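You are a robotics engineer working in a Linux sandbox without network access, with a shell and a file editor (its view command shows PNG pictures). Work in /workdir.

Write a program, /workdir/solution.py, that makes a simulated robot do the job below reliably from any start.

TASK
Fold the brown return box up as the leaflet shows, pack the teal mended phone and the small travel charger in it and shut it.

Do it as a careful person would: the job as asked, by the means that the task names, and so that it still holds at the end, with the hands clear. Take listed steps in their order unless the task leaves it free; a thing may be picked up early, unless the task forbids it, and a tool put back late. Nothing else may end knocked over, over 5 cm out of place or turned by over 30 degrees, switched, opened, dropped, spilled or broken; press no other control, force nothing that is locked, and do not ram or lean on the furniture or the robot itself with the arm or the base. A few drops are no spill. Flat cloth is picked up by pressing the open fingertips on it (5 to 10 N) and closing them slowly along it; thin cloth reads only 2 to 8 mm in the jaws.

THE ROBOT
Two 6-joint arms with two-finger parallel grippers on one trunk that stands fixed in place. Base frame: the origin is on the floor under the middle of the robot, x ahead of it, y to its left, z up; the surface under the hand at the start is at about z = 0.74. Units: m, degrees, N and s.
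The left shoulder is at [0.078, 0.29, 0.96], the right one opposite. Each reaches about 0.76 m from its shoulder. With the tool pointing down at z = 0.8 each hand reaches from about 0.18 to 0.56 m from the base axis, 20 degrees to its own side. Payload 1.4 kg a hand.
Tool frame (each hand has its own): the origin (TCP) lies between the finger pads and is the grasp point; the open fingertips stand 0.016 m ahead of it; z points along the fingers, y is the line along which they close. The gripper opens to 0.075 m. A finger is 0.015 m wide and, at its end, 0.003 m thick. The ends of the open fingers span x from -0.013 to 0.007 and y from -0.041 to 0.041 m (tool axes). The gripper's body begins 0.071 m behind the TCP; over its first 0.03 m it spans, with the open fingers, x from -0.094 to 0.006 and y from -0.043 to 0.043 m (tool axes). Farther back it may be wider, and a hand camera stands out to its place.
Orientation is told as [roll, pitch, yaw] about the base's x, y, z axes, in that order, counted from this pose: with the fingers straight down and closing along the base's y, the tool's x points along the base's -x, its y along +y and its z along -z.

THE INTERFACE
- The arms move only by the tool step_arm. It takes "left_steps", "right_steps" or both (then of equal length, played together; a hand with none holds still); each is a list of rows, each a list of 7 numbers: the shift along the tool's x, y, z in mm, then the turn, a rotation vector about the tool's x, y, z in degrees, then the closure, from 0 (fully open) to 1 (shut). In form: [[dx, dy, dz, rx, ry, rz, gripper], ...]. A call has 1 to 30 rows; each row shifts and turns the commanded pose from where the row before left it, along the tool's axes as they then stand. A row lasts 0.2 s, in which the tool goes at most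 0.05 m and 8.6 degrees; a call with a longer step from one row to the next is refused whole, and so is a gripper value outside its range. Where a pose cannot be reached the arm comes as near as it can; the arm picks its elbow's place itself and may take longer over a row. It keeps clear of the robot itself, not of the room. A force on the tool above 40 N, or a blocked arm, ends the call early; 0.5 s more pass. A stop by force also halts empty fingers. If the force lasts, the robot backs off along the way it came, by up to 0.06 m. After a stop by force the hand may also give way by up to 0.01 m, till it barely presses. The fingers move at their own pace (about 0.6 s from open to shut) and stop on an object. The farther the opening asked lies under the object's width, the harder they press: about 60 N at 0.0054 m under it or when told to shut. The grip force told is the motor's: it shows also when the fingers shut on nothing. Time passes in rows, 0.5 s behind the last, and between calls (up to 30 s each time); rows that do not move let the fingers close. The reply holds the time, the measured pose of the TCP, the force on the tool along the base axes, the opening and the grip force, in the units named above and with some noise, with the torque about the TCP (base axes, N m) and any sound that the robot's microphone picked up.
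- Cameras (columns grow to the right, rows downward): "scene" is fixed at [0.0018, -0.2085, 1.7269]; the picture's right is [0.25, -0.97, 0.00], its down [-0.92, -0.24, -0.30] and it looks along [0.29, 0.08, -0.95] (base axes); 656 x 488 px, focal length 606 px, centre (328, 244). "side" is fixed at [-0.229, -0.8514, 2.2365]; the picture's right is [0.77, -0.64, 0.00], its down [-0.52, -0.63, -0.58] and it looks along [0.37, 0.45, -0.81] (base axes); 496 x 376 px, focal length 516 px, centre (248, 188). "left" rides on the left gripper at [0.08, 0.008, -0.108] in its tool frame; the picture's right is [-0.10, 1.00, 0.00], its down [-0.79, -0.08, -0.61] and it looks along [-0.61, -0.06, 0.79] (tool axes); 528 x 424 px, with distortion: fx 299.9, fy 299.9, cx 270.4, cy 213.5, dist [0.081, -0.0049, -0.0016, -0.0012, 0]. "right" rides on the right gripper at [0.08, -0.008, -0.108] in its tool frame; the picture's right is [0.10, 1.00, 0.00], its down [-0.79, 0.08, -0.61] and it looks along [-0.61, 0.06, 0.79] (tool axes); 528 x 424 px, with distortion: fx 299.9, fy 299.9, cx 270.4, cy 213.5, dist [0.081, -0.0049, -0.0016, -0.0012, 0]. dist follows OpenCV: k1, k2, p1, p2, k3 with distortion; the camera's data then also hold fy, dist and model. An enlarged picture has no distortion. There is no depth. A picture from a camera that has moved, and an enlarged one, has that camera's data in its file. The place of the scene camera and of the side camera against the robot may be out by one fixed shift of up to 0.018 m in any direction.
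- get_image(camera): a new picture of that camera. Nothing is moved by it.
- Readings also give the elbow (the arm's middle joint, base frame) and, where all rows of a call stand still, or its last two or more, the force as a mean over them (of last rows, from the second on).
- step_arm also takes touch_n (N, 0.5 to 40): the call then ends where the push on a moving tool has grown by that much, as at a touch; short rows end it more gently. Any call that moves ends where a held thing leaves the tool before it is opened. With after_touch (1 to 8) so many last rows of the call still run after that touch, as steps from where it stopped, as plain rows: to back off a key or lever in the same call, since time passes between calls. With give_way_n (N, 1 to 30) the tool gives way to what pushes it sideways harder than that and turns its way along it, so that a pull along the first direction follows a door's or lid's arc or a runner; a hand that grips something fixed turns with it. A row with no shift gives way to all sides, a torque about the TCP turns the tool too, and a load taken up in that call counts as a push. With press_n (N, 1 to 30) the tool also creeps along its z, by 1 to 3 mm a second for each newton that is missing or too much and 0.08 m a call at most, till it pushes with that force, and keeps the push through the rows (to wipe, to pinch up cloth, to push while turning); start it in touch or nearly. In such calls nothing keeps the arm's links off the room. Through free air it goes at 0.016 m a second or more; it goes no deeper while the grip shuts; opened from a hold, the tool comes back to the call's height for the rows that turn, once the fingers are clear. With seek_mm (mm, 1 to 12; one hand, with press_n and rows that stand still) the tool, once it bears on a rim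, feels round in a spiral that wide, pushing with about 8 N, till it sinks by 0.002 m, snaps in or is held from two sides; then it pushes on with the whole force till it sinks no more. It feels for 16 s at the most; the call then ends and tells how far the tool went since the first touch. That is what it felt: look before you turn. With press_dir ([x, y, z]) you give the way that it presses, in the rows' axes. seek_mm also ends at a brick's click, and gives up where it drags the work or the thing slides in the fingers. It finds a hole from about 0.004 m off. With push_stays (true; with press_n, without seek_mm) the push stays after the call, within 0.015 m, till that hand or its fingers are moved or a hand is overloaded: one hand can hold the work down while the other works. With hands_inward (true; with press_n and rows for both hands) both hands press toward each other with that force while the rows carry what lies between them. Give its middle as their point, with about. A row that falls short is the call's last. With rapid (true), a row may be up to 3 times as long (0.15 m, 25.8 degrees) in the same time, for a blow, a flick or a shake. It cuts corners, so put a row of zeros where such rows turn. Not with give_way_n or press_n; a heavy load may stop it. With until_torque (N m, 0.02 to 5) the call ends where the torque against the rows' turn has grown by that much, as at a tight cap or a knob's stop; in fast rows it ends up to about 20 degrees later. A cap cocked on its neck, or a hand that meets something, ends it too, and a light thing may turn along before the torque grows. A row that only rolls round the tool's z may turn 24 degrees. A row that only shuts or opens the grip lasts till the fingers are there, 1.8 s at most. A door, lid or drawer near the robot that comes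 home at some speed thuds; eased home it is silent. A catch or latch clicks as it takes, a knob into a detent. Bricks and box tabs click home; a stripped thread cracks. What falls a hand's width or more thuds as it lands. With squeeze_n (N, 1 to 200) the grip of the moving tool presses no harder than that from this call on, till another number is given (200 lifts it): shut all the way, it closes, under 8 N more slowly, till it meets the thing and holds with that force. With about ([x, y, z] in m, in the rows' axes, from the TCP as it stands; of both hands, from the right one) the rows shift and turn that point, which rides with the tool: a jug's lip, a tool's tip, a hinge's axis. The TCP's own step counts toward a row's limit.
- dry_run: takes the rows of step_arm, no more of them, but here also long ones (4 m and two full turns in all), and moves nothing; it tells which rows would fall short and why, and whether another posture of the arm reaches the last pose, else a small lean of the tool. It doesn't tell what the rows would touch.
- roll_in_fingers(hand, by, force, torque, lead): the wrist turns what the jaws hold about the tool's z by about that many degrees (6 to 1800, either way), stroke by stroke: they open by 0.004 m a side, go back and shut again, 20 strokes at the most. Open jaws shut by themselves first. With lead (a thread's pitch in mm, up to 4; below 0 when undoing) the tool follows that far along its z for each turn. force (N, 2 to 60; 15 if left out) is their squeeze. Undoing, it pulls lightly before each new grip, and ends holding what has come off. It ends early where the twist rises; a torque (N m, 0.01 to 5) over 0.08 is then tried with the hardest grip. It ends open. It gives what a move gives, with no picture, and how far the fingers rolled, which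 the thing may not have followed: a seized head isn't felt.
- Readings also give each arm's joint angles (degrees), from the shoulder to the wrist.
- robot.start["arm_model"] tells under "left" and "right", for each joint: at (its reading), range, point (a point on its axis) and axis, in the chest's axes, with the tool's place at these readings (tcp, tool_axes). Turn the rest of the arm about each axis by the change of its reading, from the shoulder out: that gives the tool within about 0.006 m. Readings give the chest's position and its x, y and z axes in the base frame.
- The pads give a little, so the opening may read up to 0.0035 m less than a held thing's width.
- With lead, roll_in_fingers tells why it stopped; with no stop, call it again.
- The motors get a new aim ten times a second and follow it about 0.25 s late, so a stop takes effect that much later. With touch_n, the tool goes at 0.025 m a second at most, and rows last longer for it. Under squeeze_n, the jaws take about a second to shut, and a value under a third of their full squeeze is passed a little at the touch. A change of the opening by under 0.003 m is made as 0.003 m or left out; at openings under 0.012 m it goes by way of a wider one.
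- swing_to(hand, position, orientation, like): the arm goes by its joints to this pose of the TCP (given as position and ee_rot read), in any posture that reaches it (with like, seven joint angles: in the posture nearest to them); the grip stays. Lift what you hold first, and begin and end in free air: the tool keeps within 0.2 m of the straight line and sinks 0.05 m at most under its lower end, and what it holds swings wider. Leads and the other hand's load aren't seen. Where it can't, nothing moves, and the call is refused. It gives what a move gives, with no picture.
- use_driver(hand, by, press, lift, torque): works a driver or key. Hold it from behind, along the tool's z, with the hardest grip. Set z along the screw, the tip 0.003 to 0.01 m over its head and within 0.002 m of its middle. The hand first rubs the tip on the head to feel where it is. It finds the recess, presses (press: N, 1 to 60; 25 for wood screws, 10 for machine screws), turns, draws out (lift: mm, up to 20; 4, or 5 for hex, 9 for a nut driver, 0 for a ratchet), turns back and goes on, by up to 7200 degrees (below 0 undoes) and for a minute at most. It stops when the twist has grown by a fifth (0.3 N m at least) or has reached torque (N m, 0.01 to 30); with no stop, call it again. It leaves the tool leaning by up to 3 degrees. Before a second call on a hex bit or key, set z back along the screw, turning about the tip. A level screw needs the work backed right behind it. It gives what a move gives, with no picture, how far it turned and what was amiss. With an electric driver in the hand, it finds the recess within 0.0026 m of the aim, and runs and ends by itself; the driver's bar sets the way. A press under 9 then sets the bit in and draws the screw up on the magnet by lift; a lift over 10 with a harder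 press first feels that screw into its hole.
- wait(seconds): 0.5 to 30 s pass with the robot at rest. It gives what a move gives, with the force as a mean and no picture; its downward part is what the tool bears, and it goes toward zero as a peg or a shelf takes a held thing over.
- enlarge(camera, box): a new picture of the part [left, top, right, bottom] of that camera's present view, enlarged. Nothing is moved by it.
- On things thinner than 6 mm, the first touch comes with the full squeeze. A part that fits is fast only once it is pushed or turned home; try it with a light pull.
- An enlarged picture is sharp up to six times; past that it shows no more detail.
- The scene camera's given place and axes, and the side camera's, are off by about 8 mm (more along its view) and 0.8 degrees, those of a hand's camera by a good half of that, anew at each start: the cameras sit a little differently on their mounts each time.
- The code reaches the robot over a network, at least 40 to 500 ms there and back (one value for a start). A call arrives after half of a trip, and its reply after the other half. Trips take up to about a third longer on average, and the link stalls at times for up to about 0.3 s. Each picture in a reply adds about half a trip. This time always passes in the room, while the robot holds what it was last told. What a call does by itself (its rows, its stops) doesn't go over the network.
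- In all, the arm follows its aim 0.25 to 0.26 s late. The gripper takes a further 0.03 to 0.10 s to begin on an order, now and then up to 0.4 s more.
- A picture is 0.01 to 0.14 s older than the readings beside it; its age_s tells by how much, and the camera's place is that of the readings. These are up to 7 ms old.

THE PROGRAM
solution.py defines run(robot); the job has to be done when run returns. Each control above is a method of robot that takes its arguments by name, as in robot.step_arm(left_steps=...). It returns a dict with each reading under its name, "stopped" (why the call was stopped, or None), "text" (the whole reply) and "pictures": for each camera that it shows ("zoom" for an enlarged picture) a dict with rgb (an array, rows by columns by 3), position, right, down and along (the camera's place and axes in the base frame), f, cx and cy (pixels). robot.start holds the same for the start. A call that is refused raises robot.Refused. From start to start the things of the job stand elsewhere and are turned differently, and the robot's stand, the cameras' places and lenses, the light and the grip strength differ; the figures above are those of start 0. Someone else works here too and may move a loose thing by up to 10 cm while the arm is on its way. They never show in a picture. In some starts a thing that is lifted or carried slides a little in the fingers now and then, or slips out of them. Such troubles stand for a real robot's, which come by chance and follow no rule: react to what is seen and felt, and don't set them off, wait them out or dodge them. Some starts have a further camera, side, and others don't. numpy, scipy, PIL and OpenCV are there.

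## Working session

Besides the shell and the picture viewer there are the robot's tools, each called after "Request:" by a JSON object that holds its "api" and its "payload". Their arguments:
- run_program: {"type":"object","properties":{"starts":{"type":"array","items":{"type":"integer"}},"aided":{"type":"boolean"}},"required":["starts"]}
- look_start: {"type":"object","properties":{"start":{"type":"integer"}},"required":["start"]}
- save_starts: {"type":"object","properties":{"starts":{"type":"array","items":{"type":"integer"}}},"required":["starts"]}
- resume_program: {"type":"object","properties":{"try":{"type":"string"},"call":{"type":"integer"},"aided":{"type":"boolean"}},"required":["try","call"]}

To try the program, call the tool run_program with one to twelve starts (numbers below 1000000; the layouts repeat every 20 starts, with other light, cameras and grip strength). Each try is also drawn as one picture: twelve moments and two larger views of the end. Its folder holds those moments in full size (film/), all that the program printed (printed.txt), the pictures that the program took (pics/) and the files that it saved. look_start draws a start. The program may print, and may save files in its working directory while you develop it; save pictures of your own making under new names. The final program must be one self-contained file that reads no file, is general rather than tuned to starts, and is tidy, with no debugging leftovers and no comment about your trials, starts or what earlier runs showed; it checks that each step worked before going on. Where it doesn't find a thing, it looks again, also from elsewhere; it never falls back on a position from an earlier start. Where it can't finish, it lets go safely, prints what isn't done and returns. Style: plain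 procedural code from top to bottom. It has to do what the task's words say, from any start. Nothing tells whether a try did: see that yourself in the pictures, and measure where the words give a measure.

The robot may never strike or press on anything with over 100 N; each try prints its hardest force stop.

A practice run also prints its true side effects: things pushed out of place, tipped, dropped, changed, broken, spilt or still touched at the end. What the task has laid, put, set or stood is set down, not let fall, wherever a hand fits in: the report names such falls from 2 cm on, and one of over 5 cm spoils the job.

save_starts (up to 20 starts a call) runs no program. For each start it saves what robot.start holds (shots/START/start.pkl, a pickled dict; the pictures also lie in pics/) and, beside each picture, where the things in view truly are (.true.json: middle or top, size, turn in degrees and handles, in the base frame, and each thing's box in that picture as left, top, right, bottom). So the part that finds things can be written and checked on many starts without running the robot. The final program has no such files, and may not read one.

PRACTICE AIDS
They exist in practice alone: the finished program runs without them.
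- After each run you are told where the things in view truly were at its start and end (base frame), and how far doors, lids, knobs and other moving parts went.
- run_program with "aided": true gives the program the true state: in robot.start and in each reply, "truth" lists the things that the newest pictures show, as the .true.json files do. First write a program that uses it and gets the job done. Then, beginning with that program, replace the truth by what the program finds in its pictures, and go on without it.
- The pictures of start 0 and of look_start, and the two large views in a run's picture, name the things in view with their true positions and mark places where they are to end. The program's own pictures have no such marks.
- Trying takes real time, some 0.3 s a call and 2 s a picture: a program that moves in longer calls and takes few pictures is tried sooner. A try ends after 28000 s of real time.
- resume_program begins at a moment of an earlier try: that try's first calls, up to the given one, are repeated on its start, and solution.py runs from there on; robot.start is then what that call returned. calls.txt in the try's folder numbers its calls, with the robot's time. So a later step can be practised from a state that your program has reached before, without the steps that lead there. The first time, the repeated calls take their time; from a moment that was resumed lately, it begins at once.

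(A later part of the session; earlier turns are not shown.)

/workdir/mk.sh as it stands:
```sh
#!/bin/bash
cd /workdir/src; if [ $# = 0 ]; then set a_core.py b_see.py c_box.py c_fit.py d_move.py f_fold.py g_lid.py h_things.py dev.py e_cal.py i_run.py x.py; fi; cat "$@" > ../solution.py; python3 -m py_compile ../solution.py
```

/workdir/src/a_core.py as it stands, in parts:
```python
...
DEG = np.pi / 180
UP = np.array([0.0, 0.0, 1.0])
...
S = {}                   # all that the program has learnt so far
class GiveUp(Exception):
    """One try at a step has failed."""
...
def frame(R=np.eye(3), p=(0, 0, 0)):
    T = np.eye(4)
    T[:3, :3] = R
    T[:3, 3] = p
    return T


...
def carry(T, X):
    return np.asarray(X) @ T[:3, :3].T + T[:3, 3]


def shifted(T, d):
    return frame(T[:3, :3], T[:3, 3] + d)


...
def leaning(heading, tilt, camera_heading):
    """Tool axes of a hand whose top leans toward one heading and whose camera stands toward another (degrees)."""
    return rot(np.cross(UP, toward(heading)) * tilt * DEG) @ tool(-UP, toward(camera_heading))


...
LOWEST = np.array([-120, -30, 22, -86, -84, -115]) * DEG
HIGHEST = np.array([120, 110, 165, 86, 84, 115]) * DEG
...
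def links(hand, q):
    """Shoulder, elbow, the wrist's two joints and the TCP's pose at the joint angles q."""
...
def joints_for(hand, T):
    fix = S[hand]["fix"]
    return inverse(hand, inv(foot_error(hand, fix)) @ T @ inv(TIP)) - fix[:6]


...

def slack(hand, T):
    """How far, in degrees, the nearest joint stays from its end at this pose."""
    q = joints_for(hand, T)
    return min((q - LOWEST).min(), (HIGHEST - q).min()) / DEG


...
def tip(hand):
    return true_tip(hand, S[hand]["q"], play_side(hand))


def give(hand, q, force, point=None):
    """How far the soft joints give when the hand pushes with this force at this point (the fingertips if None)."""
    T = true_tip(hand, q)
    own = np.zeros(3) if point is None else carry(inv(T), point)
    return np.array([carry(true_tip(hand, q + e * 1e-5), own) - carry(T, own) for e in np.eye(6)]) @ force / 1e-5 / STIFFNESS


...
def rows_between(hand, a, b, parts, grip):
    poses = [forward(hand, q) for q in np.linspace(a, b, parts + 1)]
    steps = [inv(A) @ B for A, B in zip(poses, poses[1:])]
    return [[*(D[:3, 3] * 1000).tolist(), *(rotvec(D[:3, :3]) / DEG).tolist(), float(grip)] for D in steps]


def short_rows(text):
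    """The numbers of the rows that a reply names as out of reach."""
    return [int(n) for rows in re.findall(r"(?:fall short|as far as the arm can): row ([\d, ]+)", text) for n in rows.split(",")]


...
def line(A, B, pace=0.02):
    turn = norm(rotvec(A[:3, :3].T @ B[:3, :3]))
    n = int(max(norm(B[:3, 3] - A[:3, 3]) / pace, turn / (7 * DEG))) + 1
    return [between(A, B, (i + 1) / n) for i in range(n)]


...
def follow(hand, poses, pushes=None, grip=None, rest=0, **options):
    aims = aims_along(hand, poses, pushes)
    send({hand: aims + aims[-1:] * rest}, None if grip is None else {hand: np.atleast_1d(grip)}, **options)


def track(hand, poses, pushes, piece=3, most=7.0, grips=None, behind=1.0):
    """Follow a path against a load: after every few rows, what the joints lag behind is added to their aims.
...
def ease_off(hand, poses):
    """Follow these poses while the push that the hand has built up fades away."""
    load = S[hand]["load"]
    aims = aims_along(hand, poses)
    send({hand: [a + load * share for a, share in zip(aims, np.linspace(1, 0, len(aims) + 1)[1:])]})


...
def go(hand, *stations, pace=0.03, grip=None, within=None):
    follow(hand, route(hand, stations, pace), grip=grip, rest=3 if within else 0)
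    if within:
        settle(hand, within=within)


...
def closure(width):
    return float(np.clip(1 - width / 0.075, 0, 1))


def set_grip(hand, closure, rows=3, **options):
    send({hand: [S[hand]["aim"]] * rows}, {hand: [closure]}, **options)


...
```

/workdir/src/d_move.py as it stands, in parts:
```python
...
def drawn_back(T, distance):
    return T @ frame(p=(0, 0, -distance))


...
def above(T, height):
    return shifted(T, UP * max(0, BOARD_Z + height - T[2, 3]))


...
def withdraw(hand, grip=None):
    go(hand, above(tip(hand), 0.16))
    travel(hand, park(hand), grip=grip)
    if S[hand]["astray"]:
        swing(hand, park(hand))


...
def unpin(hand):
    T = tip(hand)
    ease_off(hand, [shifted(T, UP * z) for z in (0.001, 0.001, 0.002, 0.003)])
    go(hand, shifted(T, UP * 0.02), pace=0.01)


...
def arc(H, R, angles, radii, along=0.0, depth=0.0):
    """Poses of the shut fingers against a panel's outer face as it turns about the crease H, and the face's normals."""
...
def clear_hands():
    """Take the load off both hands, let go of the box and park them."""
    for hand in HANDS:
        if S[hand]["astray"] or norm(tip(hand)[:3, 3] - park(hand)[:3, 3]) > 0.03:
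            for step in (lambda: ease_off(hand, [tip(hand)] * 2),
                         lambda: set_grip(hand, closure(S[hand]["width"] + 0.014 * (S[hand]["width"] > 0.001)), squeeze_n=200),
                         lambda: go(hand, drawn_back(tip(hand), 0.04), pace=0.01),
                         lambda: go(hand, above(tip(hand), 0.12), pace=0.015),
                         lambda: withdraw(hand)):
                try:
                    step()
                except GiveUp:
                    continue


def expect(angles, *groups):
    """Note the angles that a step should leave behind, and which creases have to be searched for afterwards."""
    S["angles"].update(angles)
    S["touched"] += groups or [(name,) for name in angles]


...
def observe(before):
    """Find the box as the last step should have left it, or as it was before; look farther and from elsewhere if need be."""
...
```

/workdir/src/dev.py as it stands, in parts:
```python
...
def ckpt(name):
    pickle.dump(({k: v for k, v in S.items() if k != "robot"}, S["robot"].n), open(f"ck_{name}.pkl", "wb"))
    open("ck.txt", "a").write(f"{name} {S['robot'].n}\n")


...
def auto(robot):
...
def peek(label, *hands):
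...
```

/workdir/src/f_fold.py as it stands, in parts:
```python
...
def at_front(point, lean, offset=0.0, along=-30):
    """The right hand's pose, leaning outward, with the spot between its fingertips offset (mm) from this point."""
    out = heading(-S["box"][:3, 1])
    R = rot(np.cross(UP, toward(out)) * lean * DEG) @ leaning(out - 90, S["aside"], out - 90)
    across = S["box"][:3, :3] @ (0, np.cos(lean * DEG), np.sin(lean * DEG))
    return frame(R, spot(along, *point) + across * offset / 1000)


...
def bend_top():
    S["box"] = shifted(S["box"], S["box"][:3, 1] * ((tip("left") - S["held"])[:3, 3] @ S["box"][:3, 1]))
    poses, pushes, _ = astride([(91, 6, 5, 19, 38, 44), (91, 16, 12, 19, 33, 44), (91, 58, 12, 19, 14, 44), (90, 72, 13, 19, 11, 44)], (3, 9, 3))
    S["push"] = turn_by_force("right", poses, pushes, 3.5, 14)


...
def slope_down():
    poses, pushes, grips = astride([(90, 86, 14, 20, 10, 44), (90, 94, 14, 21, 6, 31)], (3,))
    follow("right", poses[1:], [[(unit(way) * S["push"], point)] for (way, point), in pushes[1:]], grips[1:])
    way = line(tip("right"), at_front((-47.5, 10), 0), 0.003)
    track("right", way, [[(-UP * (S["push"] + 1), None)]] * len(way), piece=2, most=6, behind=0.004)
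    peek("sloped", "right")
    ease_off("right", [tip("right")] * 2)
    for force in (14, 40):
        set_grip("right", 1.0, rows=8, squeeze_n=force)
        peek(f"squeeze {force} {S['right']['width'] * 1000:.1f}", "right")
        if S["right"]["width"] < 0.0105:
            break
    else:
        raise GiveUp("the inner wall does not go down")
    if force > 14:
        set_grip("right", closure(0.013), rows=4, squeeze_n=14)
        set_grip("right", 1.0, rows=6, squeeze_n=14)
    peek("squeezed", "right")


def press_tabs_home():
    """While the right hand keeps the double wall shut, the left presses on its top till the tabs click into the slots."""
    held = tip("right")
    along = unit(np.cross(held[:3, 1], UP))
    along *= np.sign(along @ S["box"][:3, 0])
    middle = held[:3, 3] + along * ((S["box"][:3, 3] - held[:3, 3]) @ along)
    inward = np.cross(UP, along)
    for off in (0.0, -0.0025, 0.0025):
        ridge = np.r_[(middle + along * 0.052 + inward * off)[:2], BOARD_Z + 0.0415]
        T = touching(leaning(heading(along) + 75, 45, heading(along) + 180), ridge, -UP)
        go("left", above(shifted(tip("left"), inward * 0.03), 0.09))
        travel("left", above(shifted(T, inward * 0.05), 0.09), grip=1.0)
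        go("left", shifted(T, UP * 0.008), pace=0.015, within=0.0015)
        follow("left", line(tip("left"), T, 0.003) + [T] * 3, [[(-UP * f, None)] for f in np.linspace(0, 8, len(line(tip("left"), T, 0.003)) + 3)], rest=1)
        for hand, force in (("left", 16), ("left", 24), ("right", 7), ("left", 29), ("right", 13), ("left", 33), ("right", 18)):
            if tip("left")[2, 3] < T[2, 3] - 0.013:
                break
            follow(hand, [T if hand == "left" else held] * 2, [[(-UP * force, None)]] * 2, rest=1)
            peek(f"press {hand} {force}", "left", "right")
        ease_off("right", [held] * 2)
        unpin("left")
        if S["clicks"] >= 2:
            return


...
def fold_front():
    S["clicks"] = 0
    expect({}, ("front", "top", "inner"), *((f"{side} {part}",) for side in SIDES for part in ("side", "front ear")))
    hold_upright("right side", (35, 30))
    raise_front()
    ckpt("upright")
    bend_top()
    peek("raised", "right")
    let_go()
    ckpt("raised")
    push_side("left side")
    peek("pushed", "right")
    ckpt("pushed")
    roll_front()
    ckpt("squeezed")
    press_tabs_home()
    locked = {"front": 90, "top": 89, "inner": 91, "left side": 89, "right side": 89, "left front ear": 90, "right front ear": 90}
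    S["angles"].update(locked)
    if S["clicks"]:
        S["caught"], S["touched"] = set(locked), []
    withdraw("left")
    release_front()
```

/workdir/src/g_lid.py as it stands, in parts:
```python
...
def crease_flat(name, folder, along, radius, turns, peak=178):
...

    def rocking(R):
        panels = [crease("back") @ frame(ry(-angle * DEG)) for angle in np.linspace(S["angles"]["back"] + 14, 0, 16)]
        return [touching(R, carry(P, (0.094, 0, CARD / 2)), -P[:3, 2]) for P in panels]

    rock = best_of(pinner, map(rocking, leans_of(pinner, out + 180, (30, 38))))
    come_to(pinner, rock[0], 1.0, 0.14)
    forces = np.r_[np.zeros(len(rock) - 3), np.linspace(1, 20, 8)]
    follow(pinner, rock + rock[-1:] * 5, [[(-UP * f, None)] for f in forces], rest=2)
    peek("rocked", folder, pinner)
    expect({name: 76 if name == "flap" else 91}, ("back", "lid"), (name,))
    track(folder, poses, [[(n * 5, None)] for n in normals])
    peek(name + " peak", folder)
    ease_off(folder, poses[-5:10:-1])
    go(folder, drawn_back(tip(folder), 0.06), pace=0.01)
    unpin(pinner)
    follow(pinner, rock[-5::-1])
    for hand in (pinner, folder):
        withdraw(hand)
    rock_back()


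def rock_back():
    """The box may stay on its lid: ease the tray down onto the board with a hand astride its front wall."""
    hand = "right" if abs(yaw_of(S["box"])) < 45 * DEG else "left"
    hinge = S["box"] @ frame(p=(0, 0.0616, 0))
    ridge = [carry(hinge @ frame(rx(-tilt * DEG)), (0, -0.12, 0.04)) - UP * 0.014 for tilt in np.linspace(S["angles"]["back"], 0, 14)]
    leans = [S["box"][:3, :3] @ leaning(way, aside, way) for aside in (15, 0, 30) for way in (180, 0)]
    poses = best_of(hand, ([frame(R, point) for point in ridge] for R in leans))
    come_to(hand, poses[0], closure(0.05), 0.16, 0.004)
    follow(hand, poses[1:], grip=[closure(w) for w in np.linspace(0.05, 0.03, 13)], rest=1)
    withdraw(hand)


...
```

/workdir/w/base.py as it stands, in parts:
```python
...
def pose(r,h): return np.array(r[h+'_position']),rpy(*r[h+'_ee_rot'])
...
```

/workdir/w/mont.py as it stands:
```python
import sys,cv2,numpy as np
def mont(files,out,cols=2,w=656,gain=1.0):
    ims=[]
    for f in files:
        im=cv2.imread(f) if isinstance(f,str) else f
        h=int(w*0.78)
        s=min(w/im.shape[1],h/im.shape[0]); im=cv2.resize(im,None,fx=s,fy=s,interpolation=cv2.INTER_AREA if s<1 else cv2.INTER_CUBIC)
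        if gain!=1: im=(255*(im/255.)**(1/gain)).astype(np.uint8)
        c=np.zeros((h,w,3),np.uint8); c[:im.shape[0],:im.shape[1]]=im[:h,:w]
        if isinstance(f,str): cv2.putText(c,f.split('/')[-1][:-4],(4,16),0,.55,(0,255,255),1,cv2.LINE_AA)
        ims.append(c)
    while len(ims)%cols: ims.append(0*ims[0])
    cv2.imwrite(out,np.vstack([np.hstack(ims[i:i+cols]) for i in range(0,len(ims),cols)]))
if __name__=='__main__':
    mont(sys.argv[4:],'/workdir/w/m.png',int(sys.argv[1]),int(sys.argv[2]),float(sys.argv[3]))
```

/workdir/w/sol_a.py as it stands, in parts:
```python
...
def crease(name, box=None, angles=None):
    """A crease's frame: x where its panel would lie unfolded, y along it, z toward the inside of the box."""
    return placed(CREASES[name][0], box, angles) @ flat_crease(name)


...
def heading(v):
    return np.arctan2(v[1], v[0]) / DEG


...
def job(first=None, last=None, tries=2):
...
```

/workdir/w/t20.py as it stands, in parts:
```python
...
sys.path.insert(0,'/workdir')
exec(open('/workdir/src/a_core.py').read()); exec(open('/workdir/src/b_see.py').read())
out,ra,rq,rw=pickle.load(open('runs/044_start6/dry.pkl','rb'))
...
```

Request:
{"api": "resume_program", "payload": {"try": "100_start6", "call": 325, "aided": true}}

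```text
start 6: the program ran to its end; ended at 499 s after 31 calls; force stops 0; side effects: return box front is still touched; return box inner is still touched; picture: runs/102_start6/film.png
truly, at the start (base frame, m): brown return box middle [0.405, 0.143, 0.747], turned -92.0 degrees; teal mended phone middle [0.484, -0.181, 0.754], turned -107.0 degrees; brown return box inside top [0.407, 0.143, 0.749], turned -92.0 degrees; small travel charger middle [0.29, -0.237, 0.757], turned 96.0 degrees; brown return box left front ear middle [0.327, 0.247, 0.747], turned to -0.0 degrees (shut 90.0, open 0.0); brown return box left side middle [0.409, 0.244, 0.747], turned to -0.0 degrees (shut 90.0, open 0.0); brown return box inner wall middle [0.278, 0.148, 0.747], turned to 0.0 degrees (shut 90.0, open 0.0); brown return box left back ear middle [0.489, 0.241, 0.747], turned to 0.0 degrees (shut 90.0, open 0.0); brown return box wall top middle [0.301, 0.147, 0.747], turned to 0.0 degrees (shut 90.0, open 0.0); brown return box front wall middle [0.324, 0.146, 0.747], turned to -0.0 degrees (shut 90.0, open 0.0)
truly, at the end (base frame, m): brown return box middle [0.381, 0.156, 0.748], turned 3.0 degrees; teal mended phone middle [0.484, -0.181, 0.754], turned -107.0 degrees; brown return box inside top [0.381, 0.158, 0.749], turned 3.0 degrees; small travel charger middle [0.29, -0.237, 0.757], turned 96.0 degrees; brown return box left front ear middle [0.326, 0.095, 0.768], turned to 89.7 degrees (shut 90.0, open 0.0); brown return box wall top middle [0.384, 0.099, 0.787], turned to 82.5 degrees (shut 90.0, open 0.0); brown return box inner wall middle [0.384, 0.108, 0.769], turned to 79.0 degrees (shut 90.0, open 0.0); brown return box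 front wall middle [0.384, 0.095, 0.768], turned to 90.3 degrees (shut 90.0, open 0.0); brown return box left side middle [0.299, 0.151, 0.767], turned to 88.6 degrees (shut 90.0, open 0.0); brown return box left back ear middle [0.318, 0.21, 0.767], turned to 93.0 degrees (shut 90.0, open 0.0); brown return box right front ear middle [0.442, 0.102, 0.768], turned to 89.7 degrees (shut 90.0, open 0.0); brown return box left lid wing middle [0.28, 0.31, 0.746], turned to 1.1 degrees (shut 90.0, open 0.0); brown return box right side middle [0.462, 0.161, 0.767], turned to 88.6 degrees (shut 90.0, open 0.0); brown return box back wall middle [0.376, 0.237, 0.747], turned to -0.5 degrees (shut 90.0, open 0.0); brown return box lid middle [0.371, 0.313, 0.746], turned to -0.1 degrees (shut 90.0, open 0.0); brown return box right back ear middle [0.437, 0.217, 0.767], turned to 91.6 degrees (shut 90.0, open 0.0)
truly, parts that move: brown return box left front ear turns from 90 (shut) to 0 (open) degrees: -0 at the start, -0 to 89.7 on the way, 89.7 at the end; brown return box left side turns from 90 (shut) to 0 (open) degrees: -0 at the start, -0 to 89.9 on the way, 88.6 at the end; brown return box inner wall turns from 90 (shut) to 0 (open) degrees: 0 at the start, 0 to 79 on the way, 79 at the end; brown return box left back ear turns from 90 (shut) to 0 (open) degrees: 0 at the start, 0 to 93 on the way, 93 at the end; brown return box wall top turns from 90 (shut) to 0 (open) degrees: 0 at the start, 0 to 98.2 on the way, 82.5 at the end; brown return box front wall turns from 90 (shut) to 0 (open) degrees: -0 at the start, -0 to 90.3 on the way, 90.3 at the end; brown return box right front ear turns from 90 (shut) to 0 (open) degrees: 89.4 at the start, 89.4 to 89.7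 on the way, 89.7 at the end; brown return box left lid wing turns from 90 (shut) to 0 (open) degrees: 1.1 at the start, 1.1 to 1.1 on the way, 1.1 at the end
6.300000000000001
w31 [-28.8 -53.7  21.2] [-0.   1.1 -3.2] F [-0.3 -2.4  6.8] box+0-4-1t0 top 98, inner 31, front 88
w31 [-29.6 -52.2  13.9] [-0.4  0.1 -5.6] F [-1.6 -2.   6. ] box+0-4-1t0 inner 40, top 98, front 88
w31 [-29.8 -52.6  12.6] [-0.6 -0.3 -7. ] F [-1.  -2.4  4.3] box+0-4-1t0 inner 41, top 98, front 88
w31 [-29.9 -52.7  12.9] [-0.6 -0.3 -6.7] F [-0.1  0.   3.5] box+0-4-1t0 inner 41, top 98, front 88
w31 [-30.  -52.8  13. ] [-0.8 -0.5 -6.6] F [-0.4  1.3  2.9] box+0-4-1t0 inner 42, top 98, front 88
w31 [-30.2 -53.   13.1] [-1.  -0.7 -6.5] F [1.9 1.9 2.8] box+0-4-1t0 inner 42, top 98, front 88
w31 [-34.5 -58.8  12.9] [-4.9 -8.8 -1.9] F [-1.5 -2.6  1.6] box-4-9-0t0 inner 42, top 98, front 88
w31 [-34.4 -58.1  12.7] [-4.8 -8.2 -2.1] F [-2.5 -3.1  1.9] box-4-9-0t0 inner 42, top 98, front 88
w31 [-34.4 -57.8  12.9] [-4.8 -7.9 -1.9] F [-1.9 -3.5  0.8] box-4-9-0t0 inner 43, top 98, front 89
w31 [-31.9 -54.9  13. ] [-2.3 -4.9 -1.8] F [-2.5 -3.7  1.7] box-3-7+1t0 inner 42, top 97, front 89
w31 [-31.2 -53.5  13.6] [-1.6 -3.6 -1.2] F [-0.6 -2.7  3.9] box-3-6+1t0 inner 42, top 97, front 89
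w31 [-29.5 -47.   12.8] [0.5 0.5 2.8] F [-2.2 -5.9  3.3] box-0+1+1t0 inner 42, top 97, front 89
sloped r[-30 -47  13] w31 Fz3 box-0+1+1t0 | fr 89, inner 42, LfrE 90, Lside 90, RfrE 90, Rside 90, top 97 
squeeze 14 20.3 r[-29 -49  13] w20 Fz1 box-0+5+1t0 | fr 90, inner 58, LfrE 90, Lside 90, RfrE 90, Rside 90, top 97 
squeeze 40 17.1 r[-29 -49  14] w17 Fz5 box-0+5+1t0 | fr 90, inner 78, LfrE 90, Lside 89, RfrE 90, Rside 89, top 83 
the inner wall does not go down
```

```bash
cd /workdir && python3 - <<'E'
p='src/f_fold.py'; s=open(p).read()
a=s.index('''    way = line(tip("right"), at_front((-47.5, 10), 0), 0.003)'''); b=s.index('''def press_tabs_home''')
s=s[:a]+'''    low = at_front((-49, 3 + 6 * np.sin(S["aside"] * DEG)), 0)
    for force in (3, 6, 10, 15):
        way = line(tip("right"), low, 0.003)
        follow("right", way, [[(-UP * f, None)] for f in np.linspace(S["push"], force, len(way) + 1)[1:]], rest=1)
        if tip("right")[2, 3] < low[2, 3] + 0.002:
            break
    peek("sloped", "right")
    ease_off("right", [frame(low[:3, :3], (*tip("right")[:2, 3], low[2, 3]))] * 2)
    for force in (15, 25, 40, 60):
        set_grip("right", 1.0, rows=8, squeeze_n=force)
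        peek(f"squeeze {force} {S['right']['width'] * 1000:.1f}", "right")
        if S["right"]["width"] < 0.0105:
            break
        set_grip("right", closure(S["right"]["width"] + 0.004), squeeze_n=force)
    else:
        raise GiveUp("the inner wall does not go down")
    if force > 15:
        set_grip("right", closure(0.013), rows=4, squeeze_n=15)
        set_grip("right", 1.0, rows=6, squeeze_n=15)
    peek("squeezed", "right")


'''+s[b:]
open(p,'w').write(s)
E
./mk.sh
```

```text
(no output)
```

Request:
{"api": "resume_program", "payload": {"try": "100_start6", "call": 325, "aided": true}}

```text
start 6: the program ran to its end; ended at 519 s after 35 calls; force stops 0; side effects: return box front is still touched; return box inner is still touched; picture: runs/103_start6/film.png
truly, at the start (base frame, m): brown return box middle [0.405, 0.143, 0.747], turned -92.0 degrees; teal mended phone middle [0.484, -0.181, 0.754], turned -107.0 degrees; brown return box inside top [0.407, 0.143, 0.749], turned -92.0 degrees; small travel charger middle [0.29, -0.237, 0.757], turned 96.0 degrees; brown return box left front ear middle [0.327, 0.247, 0.747], turned to -0.0 degrees (shut 90.0, open 0.0); brown return box left side middle [0.409, 0.244, 0.747], turned to -0.0 degrees (shut 90.0, open 0.0); brown return box inner wall middle [0.278, 0.148, 0.747], turned to 0.0 degrees (shut 90.0, open 0.0); brown return box left back ear middle [0.489, 0.241, 0.747], turned to 0.0 degrees (shut 90.0, open 0.0); brown return box wall top middle [0.301, 0.147, 0.747], turned to 0.0 degrees (shut 90.0, open 0.0); brown return box front wall middle [0.324, 0.146, 0.747], turned to -0.0 degrees (shut 90.0, open 0.0)
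truly, at the end (base frame, m): brown return box middle [0.384, 0.158, 0.754], turned 2.0 degrees; teal mended phone middle [0.484, -0.181, 0.754], turned -107.0 degrees; brown return box inside top [0.384, 0.159, 0.755], turned 2.0 degrees; small travel charger middle [0.29, -0.237, 0.757], turned 96.0 degrees; brown return box left front ear middle [0.329, 0.097, 0.772], turned to 89.5 degrees (shut 90.0, open 0.0); brown return box front wall middle [0.386, 0.096, 0.773], turned to 89.4 degrees (shut 90.0, open 0.0); brown return box inner wall middle [0.386, 0.103, 0.774], turned to 92.7 degrees (shut 90.0, open 0.0); brown return box wall top middle [0.386, 0.099, 0.793], turned to 88.0 degrees (shut 90.0, open 0.0); brown return box right front ear middle [0.444, 0.102, 0.775], turned to 89.5 degrees (shut 90.0, open 0.0); brown return box right side middle [0.466, 0.161, 0.776], turned to 88.8 degrees (shut 90.0, open 0.0); brown return box left side middle [0.302, 0.154, 0.771], turned to 88.8 degrees (shut 90.0, open 0.0); brown return box right back ear middle [0.441, 0.218, 0.775], turned to 91.5 degrees (shut 90.0, open 0.0); brown return box left back ear middle [0.322, 0.212, 0.771], turned to 92.8 degrees (shut 90.0, open 0.0); brown return box back wall middle [0.381, 0.239, 0.753], turned to -1.2 degrees (shut 90.0, open 0.0); brown return box right lid wing middle [0.469, 0.321, 0.753], turned to 0.0 degrees (shut 90.0, open 0.0); brown return box lid middle [0.378, 0.315, 0.751], turned to -0.6 degrees (shut 90.0, open 0.0)
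truly, parts that move: brown return box left front ear turns from 90 (shut) to 0 (open) degrees: -0 at the start, -0 to 89.5 on the way, 89.5 at the end; brown return box left side turns from 90 (shut) to 0 (open) degrees: -0 at the start, -0 to 89.9 on the way, 88.8 at the end; brown return box inner wall turns from 90 (shut) to 0 (open) degrees: 0 at the start, 0 to 109 on the way, 92.7 at the end; brown return box left back ear turns from 90 (shut) to 0 (open) degrees: 0 at the start, 0 to 93 on the way, 92.8 at the end; brown return box wall top turns from 90 (shut) to 0 (open) degrees: 0 at the start, 0 to 98.2 on the way, 88 at the end; brown return box front wall turns from 90 (shut) to 0 (open) degrees: -0 at the start, -0 to 89.9 on the way, 89.4 at the end; brown return box right front ear turns from 90 (shut) to 0 (open) degrees: 89.4 at the start, 89.4 to 89.5 on the way, 89.5 at the end; brown return box left lid wing turns from 90 (shut) to 0 (open) degrees: 1.1 at the start, 1.1 to 1.1 on the way, 1.1 at the end
6.300000000000001
sloped r[-28 -52   1] w31 Fz8 box+0-5-0t0 | fr 89, inner 50, LfrE 90, Lside 90, RfrE 90, Rside 90, top 97 
squeeze 15 24.4 r[-27 -52   3] w24 Fz-1 box+1-1-0t1 | fr 88, inner 61, LfrE 89, Lside 90, RfrE 89, Rside 90, top 96 
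squeeze 25 8.7 r[-26 -55   4] w9 Fz0 box+1+5-0t0 | fr 90, inner 109, LfrE 90, Lside 88, RfrE 90, Rside 88, top 72 
press left 16 l[ 52 -54  40] w0 Fz16 r[-27 -55   4] w9 Fz-0 box-0+5-0t1 | fr 90, inner 108, LfrE 90, Lside 88, RfrE 90, Rside 88, top 72 
press left 24 l[ 52 -53  38] w0 Fz19 r[-27 -55   4] w9 Fz1 box-0+5-0t1 | fr 90, inner 107, LfrE 90, Lside 88, RfrE 90, Rside 88, top 73 
   >> 348 heard: click, click
press right 7 l[ 52 -52  37] w0 Fz17 r[-27 -54   2] w9 Fz5 box-0+5-0t0 | fr 90, inner 100, LfrE 90, Lside 88, RfrE 90, Rside 88, top 80 {'heard': 'click, click'}
press left 29 l[ 53 -51  36] w0 Fz25 r[-27 -54   2] w9 Fz10 box-0+5-0t0 | fr 90, inner 99, LfrE 90, Lside 88, RfrE 90, Rside 88, top 82 
press right 13 l[ 52 -51  36] w0 Fz25 r[-28 -55   2] w9 Fz9 box-0+5-0t0 | fr 90, inner 98, LfrE 90, Lside 88, RfrE 90, Rside 88, top 83 
press left 33 l[ 53 -50  35] w0 Fz29 r[-28 -54   1] w9 Fz12 box-0+5-0t0 | fr 90, inner 96, LfrE 90, Lside 89, RfrE 90, Rside 89, top 85 
press right 18 l[ 53 -51  35] w0 Fz29 r[-28 -55   0] w9 Fz15 box-0+5-0t0 | fr 90, inner 94, LfrE 90, Lside 89, RfrE 90, Rside 89, top 87
```

```bash
cd /workdir && python3 - <<'E'
p='src/f_fold.py'; s=open(p).read()
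s=s.replace("for force in (15, 25, 40, 60):","for force in (25, 35, 45, 60):")
s=s.replace('''    if force > 15:
        set_grip("right", closure(0.013), rows=4, squeeze_n=15)
        set_grip("right", 1.0, rows=6, squeeze_n=15)
''','''    set_grip("right", closure(0.013), rows=4, squeeze_n=15)
    set_grip("right", 1.0, rows=6, squeeze_n=15)
''')
s=s.replace('''            if tip("left")[2, 3] < T[2, 3] - 0.013:
                break
''','''            if tip("left")[2, 3] < T[2, 3] - 0.013 or S["clicks"] >= 2:
                break
''')
s=s.replace('''    ckpt("upright")
    bend_top()''','''    ckpt("upright")
    finish_front()


def finish_front():
    bend_top()''')
s=s.replace('''    ckpt("raised")
''','')
open(p,'w').write(s)
E
cat > src/x.py <<'E'


def run(robot):
    at = auto(robot)
    S["peeks"] = ["blocked", "raised", "pushed", "sloped", "squeeze ", "press"]
    try:
        finish_front()
    except GiveUp as e:
        print(e)
        clear_hands()
    S["what"] = "front"
    observe(S["before"])
    ckpt("front")
    job("back")
E
./mk.sh
```

```text
(no output)
```

Request:
{"api": "resume_program", "payload": {"try": "098_start1", "call": 327, "aided": true}}

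```text
start 1: the program ran to its end; ended at 897 s after 224 calls; force stops 0; side effects: none; picture: runs/104_start1/film.png
truly, at the start (base frame, m): brown return box middle [0.468, 0.18, 0.747], turned -55.0 degrees; teal mended phone middle [0.472, -0.236, 0.754], turned 148.0 degrees; brown return box inside top [0.469, 0.181, 0.749], turned -55.0 degrees; small travel charger middle [0.416, -0.12, 0.757], turned -45.0 degrees; brown return box left side middle [0.41, 0.263, 0.747], turned to -0.0 degrees (shut 90.0, open 0.0); brown return box left front ear middle [0.342, 0.215, 0.747], turned to -0.0 degrees (shut 90.0, open 0.0); brown return box left back ear middle [0.476, 0.309, 0.747], turned to 0.0 degrees (shut 90.0, open 0.0); brown return box left lid wing middle [0.546, 0.346, 0.747], turned to 0.0 degrees (shut 90.0, open 0.0); brown return box front wall middle [0.401, 0.133, 0.747], turned to -0.0 degrees (shut 90.0, open 0.0); brown return box back wall middle [0.534, 0.227, 0.747], turned to -0.0 degrees (shut 90.0, open 0.0); brown return box wall top middle [0.382, 0.12, 0.747], turned to 0.0 degrees (shut 90.0, open 0.0); brown return box inner wall middle [0.364, 0.107, 0.747], turned to 0.0 degrees (shut 90.0, open 0.0); brown return box lid middle [0.596, 0.27, 0.747], turned to -0.0 degrees (shut 90.0, open 0.0)
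truly, at the end (base frame, m): brown return box middle [0.497, 0.153, 0.747], turned 92.0 degrees; teal mended phone middle [0.472, -0.236, 0.754], turned 148.0 degrees; brown return box inside top [0.495, 0.152, 0.749], turned 92.0 degrees; small travel charger middle [0.416, -0.12, 0.757], turned -45.0 degrees; brown return box right lid wing middle [0.356, 0.239, 0.809], turned to 1.5 degrees (shut 90.0, open 0.0); brown return box lid flap middle [0.324, 0.146, 0.858], turned to 70.9 degrees (shut 90.0, open 0.0); brown return box lid middle [0.361, 0.147, 0.807], turned to 6.0 degrees (shut 90.0, open 0.0); brown return box right back ear middle [0.436, 0.21, 0.767], turned to 89.4 degrees (shut 90.0, open 0.0); brown return box right side middle [0.494, 0.234, 0.767], turned to 88.6 degrees (shut 90.0, open 0.0); brown return box back wall middle [0.419, 0.15, 0.759], turned to 35.1 degrees (shut 90.0, open 0.0); brown return box left lid wing middle [0.371, 0.073, 0.819], turned to 98.7 degrees (shut 90.0, open 0.0)
truly, parts that move: brown return box left side turns from 90 (shut) to 0 (open) degrees: -0 at the start, -0 to 130.8 on the way, 88.6 at the end; brown return box left front ear turns from 90 (shut) to 0 (open) degrees: -0 at the start, -0 to 150.5 on the way, 89.5 at the end; brown return box left back ear turns from 90 (shut) to 0 (open) degrees: 0 at the start, 0 to 167.2 on the way, 91.6 at the end; brown return box left lid wing turns from 90 (shut) to 0 (open) degrees: 0 at the start, 0 to 162.4 on the way, 98.7 at the end; brown return box front wall turns from 90 (shut) to 0 (open) degrees: -0 at the start, -1.7 to 91.6 on the way, 89.3 at the end; brown return box back wall turns from 90 (shut) to 0 (open) degrees: -0 at the start, -1.3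 to 87.8 on the way, 35.1 at the end; brown return box wall top turns from 90 (shut) to 0 (open) degrees: 0 at the start, -0.2 to 98.2 on the way, 81.3 at the end; brown return box inner wall turns from 90 (shut) to 0 (open) degrees: 0 at the start, 0 to 109.2 on the way, 97.5 at the end
-0t0 | fr 88, inner 50, LfrE 89, Lside 90, RfrE 89, Rside 90, top 98 
squeeze 25 8.9 r[-27 -51   6] w9 Fz0 box+1+9-0t1 | fr 90, inner 108, LfrE 90, Lside 88, RfrE 90, Rside 88, top 72 
press left 16 l[ 53 -48  39] w0 Fz15 r[-29 -53   7] w9 Fz0 box-2+7-0t2 | fr 90, inner 107, LfrE 90, Lside 88, RfrE 90, Rside 88, top 74 
   >> 375 heard: click, click
press left 24 l[ 53 -47  35] w0 Fz24 r[-29 -53   7] w9 Fz-0 box-2+7-0t2 | fr 90, inner 99, LfrE 90, Lside 88, RfrE 90, Rside 88, top 82 {'heard': 'click, click'}
386 front: m98/100 at 384,181,-2 err -0,1,1 fr 90 top 89(82!) inner 91(97!) Lside 89(88) LfrE 90(90) Rside 89(88) RfrE 90
403 move the box: m99/100 at 342,66,-0 err -1,0,-0
435 back: m98/100 at 341,69,-0 err 0,1,0 bk 44(39!) lid 5(9!)
477 flap: m98/100 at 340,71,-1 err 0,1,-0 bk 44(37!) lid 1(7!) flap 76(75)
495 move the box: m100/100 at 450,113,86 err 0,0,-0 lid 1(7!)
SHORT ["right row 6 (row 6: the arm would meet the robot's body; short by 0.004 m and 0.0 degrees)"]
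SHORT ["right row 1 (row 1: the arm would meet the robot's body; short by 0.006 m and 1.0 degrees)"]
SHORT ["right row 1 (row 1: the arm would meet the robot's body; short by 0.011 m and 3.0 degrees)"]
SHORT ["right row 1 (row 1: the arm would meet the robot's body; short by 0.015 m and 1.0 degrees)"]
Could not left wing this time: a hand could not get to its place
SHORT ["right row 1 (row 1: the arm would meet the robot's body; short by 0.005 m and 1.0 degrees)"]
SHORT ["right row 1 (row 1: the arm would meet the robot's body; short by 0.015 m and 1.0 degrees)"]
SHORT ["right row 1 (row 1: the arm would meet the robot's body; short by 0.018 m and 0.0 degrees)"]
SHORT ["right row 1 (row 1: the arm would meet the robot's body; short by 0.03 m and 0.0 degrees)"]
536 left wing: m34/83 at 415,126,94 err -18,8,8 TILT 43 top 89(81!) inner 91(98!) bk 46(36!) Lwing 4(158!)
537 left wing: m44/83 at 413,126,90 err -20,9,4 TILT 43 top 89(81!) inner 91(98!) bk 1(36!) lid 52(7!) Lwing 4(158!)
543 left wing: m44/85 at 415,121,88 err -18,5,3 TILT 43 top 89(81!) inner 91(98!) bk 0(36!) lid 50(7!) flap 106(75!) LbkE 103(92!) Lwing 124(161!) RbkE 1(90!) Rwing 71(2!)
544 left wing: m53/84 at 411,125,89 err -22,9,3 TILT 43 top 89(81!) inner 91(98!) bk 4(36!) lid 50(7!) flap 106(75!) LbkE 113(92!) Lwing 124(162!) RbkE 0(90!) Rwing 80(2!)
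551 left wing: m19/88 at 462,142,101 err -25,-12,9 bk 36(35) lid 18(6!) flap 13(71!) LbkE 121 Lwing 60(99!) RbkE 20(89!) Rwing 96(2!)
NOT DONE: the box is not to be made out
```

```bash
cd /workdir && cat runs/104_start1/ck.txt | tr '\n' ';'; sed -n '496,537p' runs/104_start1/calls.txt | tr '\n' ';'; python3 w/mont.py 2 700 1.1 runs/104_start1/p_0495_0*.png runs/104_start1/p_0536_0*.png; grep -n "BODY" -A6 src/b_see.py | head -60
```

```text
pushed 353;capped 356;squeezed 365;front 386;403 403;435 435;back 435;477 477;flap 477;495 495;496 815.1 s dry_run;497 816.0 s step_arm;498 819.5 s step_arm;499 821.4 s step_arm;500 822.3 s step_arm;501 824.4 s step_arm;502 825.2 s step_arm;503 826.1 s step_arm;504 827.0 s step_arm;505 827.2 s dry_run;506 828.1 s step_arm;507 831.0 s step_arm;508 832.9 s step_arm;509 833.8 s step_arm;510 834.7 s step_arm;511 835.6 s step_arm;512 841.0 s step_arm;513 842.4 s step_arm;514 843.8 s step_arm;515 845.0 s step_arm;516 846.3 s step_arm;517 847.6 s step_arm;518 848.9 s step_arm;519 850.2 s step_arm;520 851.5 s step_arm;521 852.8 s step_arm;522 853.7 s step_arm;523 854.6 s step_arm;524 855.5 s step_arm;525 856.6 s step_arm;526 857.9 s step_arm;527 859.4 s step_arm;528 861.3 s step_arm;529 862.4 s step_arm;530 864.9 s step_arm;531 865.8 s step_arm;532 867.1 s step_arm;533 868.0 s step_arm;534 868.9 s step_arm;535 869.8 s step_arm;536 869.9 s enlarge;537 871.1 s enlarge;90:BODY = [corners((-80, 75), (-130, 130), (1480,)), corners((-90, 170), (-450, 450), (860,))]     # the robot's head and shelf
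91-
92-
93-def hand_shapes(width):
94-    """Convex pieces of a gripper, in the axes of its fingertips."""
95-    shapes = []
96-    for s in (-1, 1):
```

View /workdir/runs/104_start1/film.png

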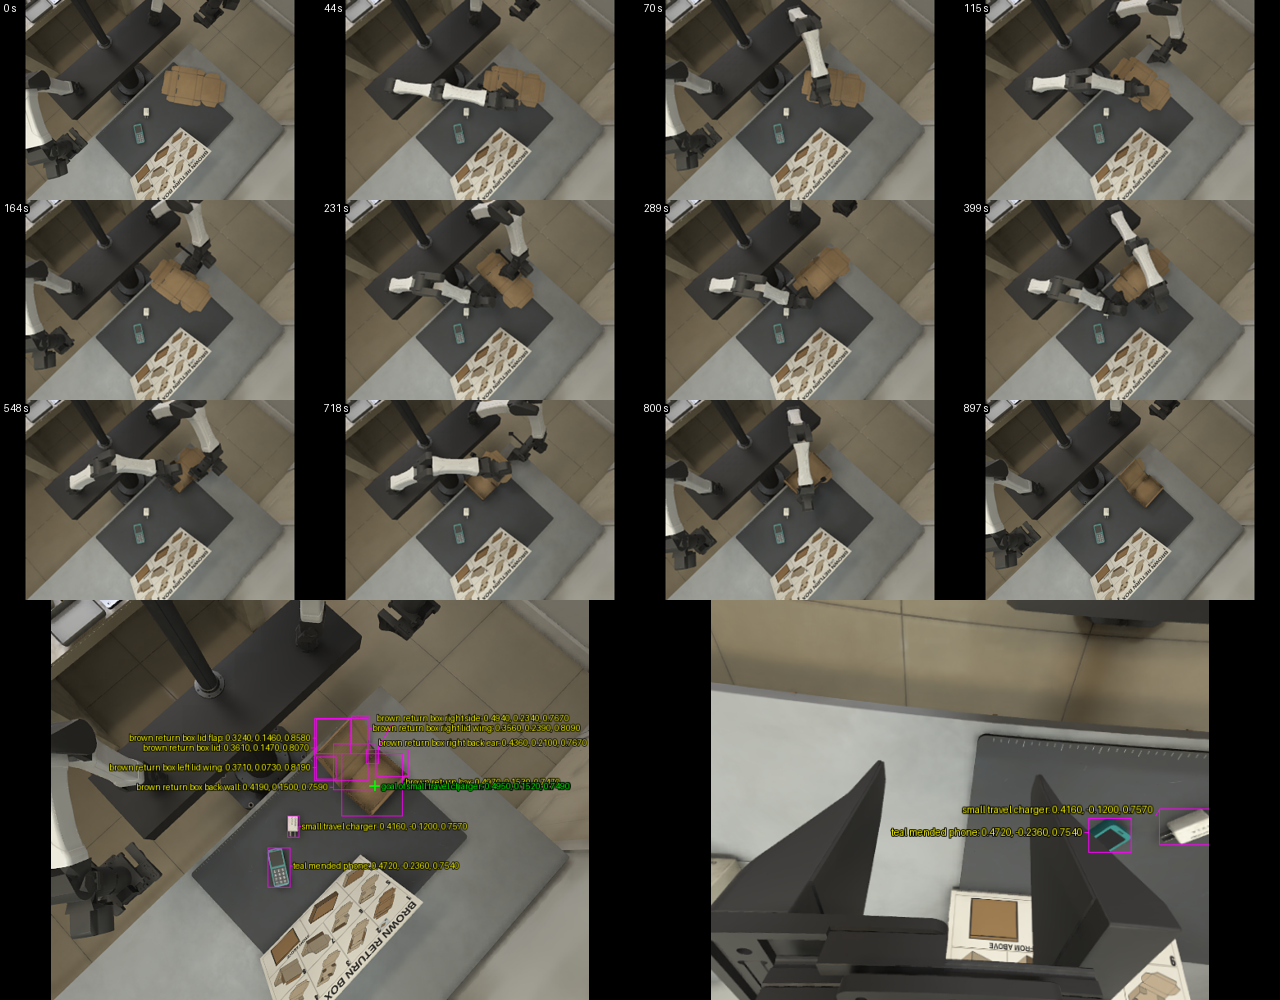

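```bash
cd /workdir && cat > src/x.py <<'E'


def run(robot):
    at = auto(robot)
    def ok(hand, q):
        way = list(np.linspace(S[hand]["aim"], q, 3))
        rows = [rows_between(hand, a, b, 1, 1.0)[0] for a, b in zip(way, way[1:])]
        text = S["robot"].dry_run(**{hand + "_steps": rows})["text"]
        return 2 not in short_rows(text)
    name, hand, sense = "left wing", "right", -1
    box = S["box"]
    for off in (0, 12, 24, -12):
        for camera in (90, 65, 115):
            res = []
            for F in (0, 10):
                for dx in range(-60, 61, 10):
                    S["box"] = shifted(box, (dx / 1000, 0, 0))
                    H = crease(name, angles={**S["angles"], "back": 0, "lid": 0})
                    out = heading(H[:3, 0])
                    R = leaning(out + off, 50, out + off + sense * camera)
                    (T,), (n,) = arc(H, R, [170], 0.022, 0.008 * np.sign(H[:3, 1] @ S["box"][:3, 1]))
                    q = joints_for(hand, T); q = q + give(hand, q, n * F)
                    if ok(hand, q): break
                res.append(dx)
            L = links(hand, q)
            print(off, camera, res, round(slack(hand, T)), "tip", T[:3, 3] * 1000, "wrist", L[3] * 1000, "cam", carry(L[4], (0.08, 0, -0.108)) * 1000)
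E
./mk.sh
```

```text
(no output)
```

Request:
{"api": "resume_program", "payload": {"try": "104_start1", "call": 495}}

```text
start 1: the program ran to its end; ended at 835 s after 113 calls; force stops 0; side effects: none; picture: runs/105_start1/film.png
truly, at the start (base frame, m): brown return box middle [0.468, 0.18, 0.747], turned -55.0 degrees; teal mended phone middle [0.472, -0.236, 0.754], turned 148.0 degrees; brown return box inside top [0.469, 0.181, 0.749], turned -55.0 degrees; small travel charger middle [0.416, -0.12, 0.757], turned -45.0 degrees; brown return box left side middle [0.41, 0.263, 0.747], turned to -0.0 degrees (shut 90.0, open 0.0); brown return box left front ear middle [0.342, 0.215, 0.747], turned to -0.0 degrees (shut 90.0, open 0.0); brown return box left back ear middle [0.476, 0.309, 0.747], turned to 0.0 degrees (shut 90.0, open 0.0); brown return box left lid wing middle [0.546, 0.346, 0.747], turned to 0.0 degrees (shut 90.0, open 0.0); brown return box front wall middle [0.401, 0.133, 0.747], turned to -0.0 degrees (shut 90.0, open 0.0); brown return box back wall middle [0.534, 0.227, 0.747], turned to -0.0 degrees (shut 90.0, open 0.0); brown return box wall top middle [0.382, 0.12, 0.747], turned to 0.0 degrees (shut 90.0, open 0.0); brown return box inner wall middle [0.364, 0.107, 0.747], turned to 0.0 degrees (shut 90.0, open 0.0); brown return box lid middle [0.596, 0.27, 0.747], turned to -0.0 degrees (shut 90.0, open 0.0)
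truly, at the end (base frame, m): brown return box middle [0.46, 0.112, 0.747], turned 86.0 degrees; teal mended phone middle [0.472, -0.236, 0.754], turned 148.0 degrees; brown return box inside top [0.458, 0.112, 0.749], turned 86.0 degrees; small travel charger middle [0.416, -0.12, 0.757], turned -45.0 degrees; brown return box right lid wing middle [0.332, 0.214, 0.812], turned to 0.1 degrees (shut 90.0, open 0.0); brown return box lid flap middle [0.294, 0.125, 0.863], turned to 75.2 degrees (shut 90.0, open 0.0); brown return box lid middle [0.326, 0.123, 0.81], turned to 7.4 degrees (shut 90.0, open 0.0); brown return box right back ear middle [0.406, 0.176, 0.767], turned to 89.5 degrees (shut 90.0, open 0.0); brown return box right side middle [0.466, 0.194, 0.767], turned to 88.6 degrees (shut 90.0, open 0.0); brown return box back wall middle [0.382, 0.118, 0.759], turned to 36.7 degrees (shut 90.0, open 0.0)
truly, parts that move: brown return box left side turns from 90 (shut) to 0 (open) degrees: -0 at the start, -0 to 92 on the way, 88.7 at the end; brown return box left front ear turns from 90 (shut) to 0 (open) degrees: -0 at the start, -0 to 128.1 on the way, 89.5 at the end; brown return box left back ear turns from 90 (shut) to 0 (open) degrees: 0 at the start, 0 to 92.2 on the way, 91.7 at the end; brown return box left lid wing turns from 90 (shut) to 0 (open) degrees: 0 at the start, 0 to 1.2 on the way, 1.1 at the end; brown return box front wall turns from 90 (shut) to 0 (open) degrees: -0 at the start, -0 to 91.6 on the way, 89.3 at the end; brown return box back wall turns from 90 (shut) to 0 (open) degrees: -0 at the start, -1.3 to 87.8 on the way, 36.7 at the end; brown return box wall top turns from 90 (shut) to 0 (open) degrees: 0 at the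 start, 0 to 98.2 on the way, 81.3 at the end; brown return box inner wall turns from 90 (shut) to 0 (open) degrees: 0 at the start, 0 to 109.2 on the way, 97.5 at the end
0 90 [0, 10] 36 tip [288.1  70.4 753.4] wrist [310.1 -81.6 858.6] cam [190.4 -27.3 819.8]
0 65 [-10, 0] 35 tip [278.1  70.2 754.8] wrist [297.9 -69.7 874.3] cam [184.3 -53.9 799.4]
0 115 [-60, 0] 31 tip [278.1  70.2 754.8] wrist [294.2 -94.  847. ] cam [191.5  -3.4 844.4]
12 90 [-30, -20] 39 tip [258.1  70.4 753.6] wrist [311.5 -70.  861. ] cam [184.1 -40.5 820. ]
12 65 [-40, -30] 38 tip [248.1  70.2 754.7] wrist [296.5 -59.1 876.4] cam [183.5 -65.2 799.2]
12 115 [-60, -20] 37 tip [258.1  70.2 755. ] wrist [308.  -82.9 848.8] cam [189.2 -14.9 844.6]
24 90 [-50, -50] 38 tip [228.1  70.4 753.8] wrist [310.4 -52.3 863.1] cam [180.8 -49.8 818.9]
24 65 [-60, -60] 40 tip [218.1  70.2 754.6] wrist [292.9 -43.  878.2] cam [185.4 -71.3 798.1]
24 115 [-60, -50] 38 tip [228.1  70.1 755.2] wrist [309.8 -65.4 850.8] cam [179.4 -24.  843.6]
-12 90 [10, 30] 32 tip [308.1  70.4 753.6] wrist [297.8 -87.  857. ] cam [190.4 -11.  818.9]
-12 65 [10, 30] 34 tip [308.1  70.2 755. ] wrist [298.3 -74.5 872. ] cam [188.7 -38.  798.3]
-12 115 [-60, 20] 20 tip [298.1  70.2 754.7] wrist [279.7 -98.3 845.1] cam [196.5  10.5 841.8]
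```

```bash
cd /workdir && python3 - <<'E'
p='src/a_core.py'; s=open(p).read()
s=s.replace('''def slack(hand, T):
    """How far, in degrees, the nearest joint stays from its end at this pose."""
    q = joints_for(hand, T)
    return min((q - LOWEST).min(), (HIGHEST - q).min()) / DEG''','''def camera_room(T):
    """How far the hand camera stays from the robot's shelf at this pose."""
    x, _, z = carry(T, (0.08, 0, -0.124))
    return max(x - 0.19, z - 0.9)


def slack(hand, T):
    """How far, in degrees, the nearest joint stays from its end at this pose; 4 mm of the camera's room count as a degree."""
    q = joints_for(hand, T)
    return min((q - LOWEST).min() / DEG, (HIGHEST - q).min() / DEG, camera_room(T) / 0.004)''')
open(p,'w').write(s)
p='src/d_move.py'; s=open(p).read()
s=s.replace('''lambda: go(hand, above(tip(hand), 0.12), pace=0.015),''','''lambda: go(hand, shifted(above(tip(hand), 0.12), (max(0, 0.03 - camera_room(tip(hand))), 0, 0)), pace=0.015),''')
open(p,'w').write(s)
p='src/g_lid.py'; s=open(p).read()
a=s.index("    follow(pinner, rock + rock[-1:] * 5"); b=s.index("def rock_back")
s=s[:a]+'''    try:
        follow(pinner, rock + rock[-1:] * 5, [[(-UP * f, None)] for f in forces], rest=2)
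        peek("rocked", folder, pinner)
        expect({name: 76 if name == "flap" else 91}, ("back", "lid"), (name,))
        track(folder, poses, [[(n * 5, None)] for n in normals])
        peek(name + " peak", folder)
        ease_off(folder, poses[-5:10:-1])
        go(folder, drawn_back(tip(folder), 0.06), pace=0.01)
        unpin(pinner)
        follow(pinner, rock[-5::-1])
        for hand in (pinner, folder):
            withdraw(hand)
    finally:
        clear_hands()
        rock_back()


'''+s[b:]
open(p,'w').write(s)
E
cat > src/x.py <<'E'


def run(robot):
    at = auto(robot)
    S["peeks"] = ["blocked", "peak", "held", "down", "let go"]
    job("left wing")
E
./mk.sh
```

```text
(no output)
```

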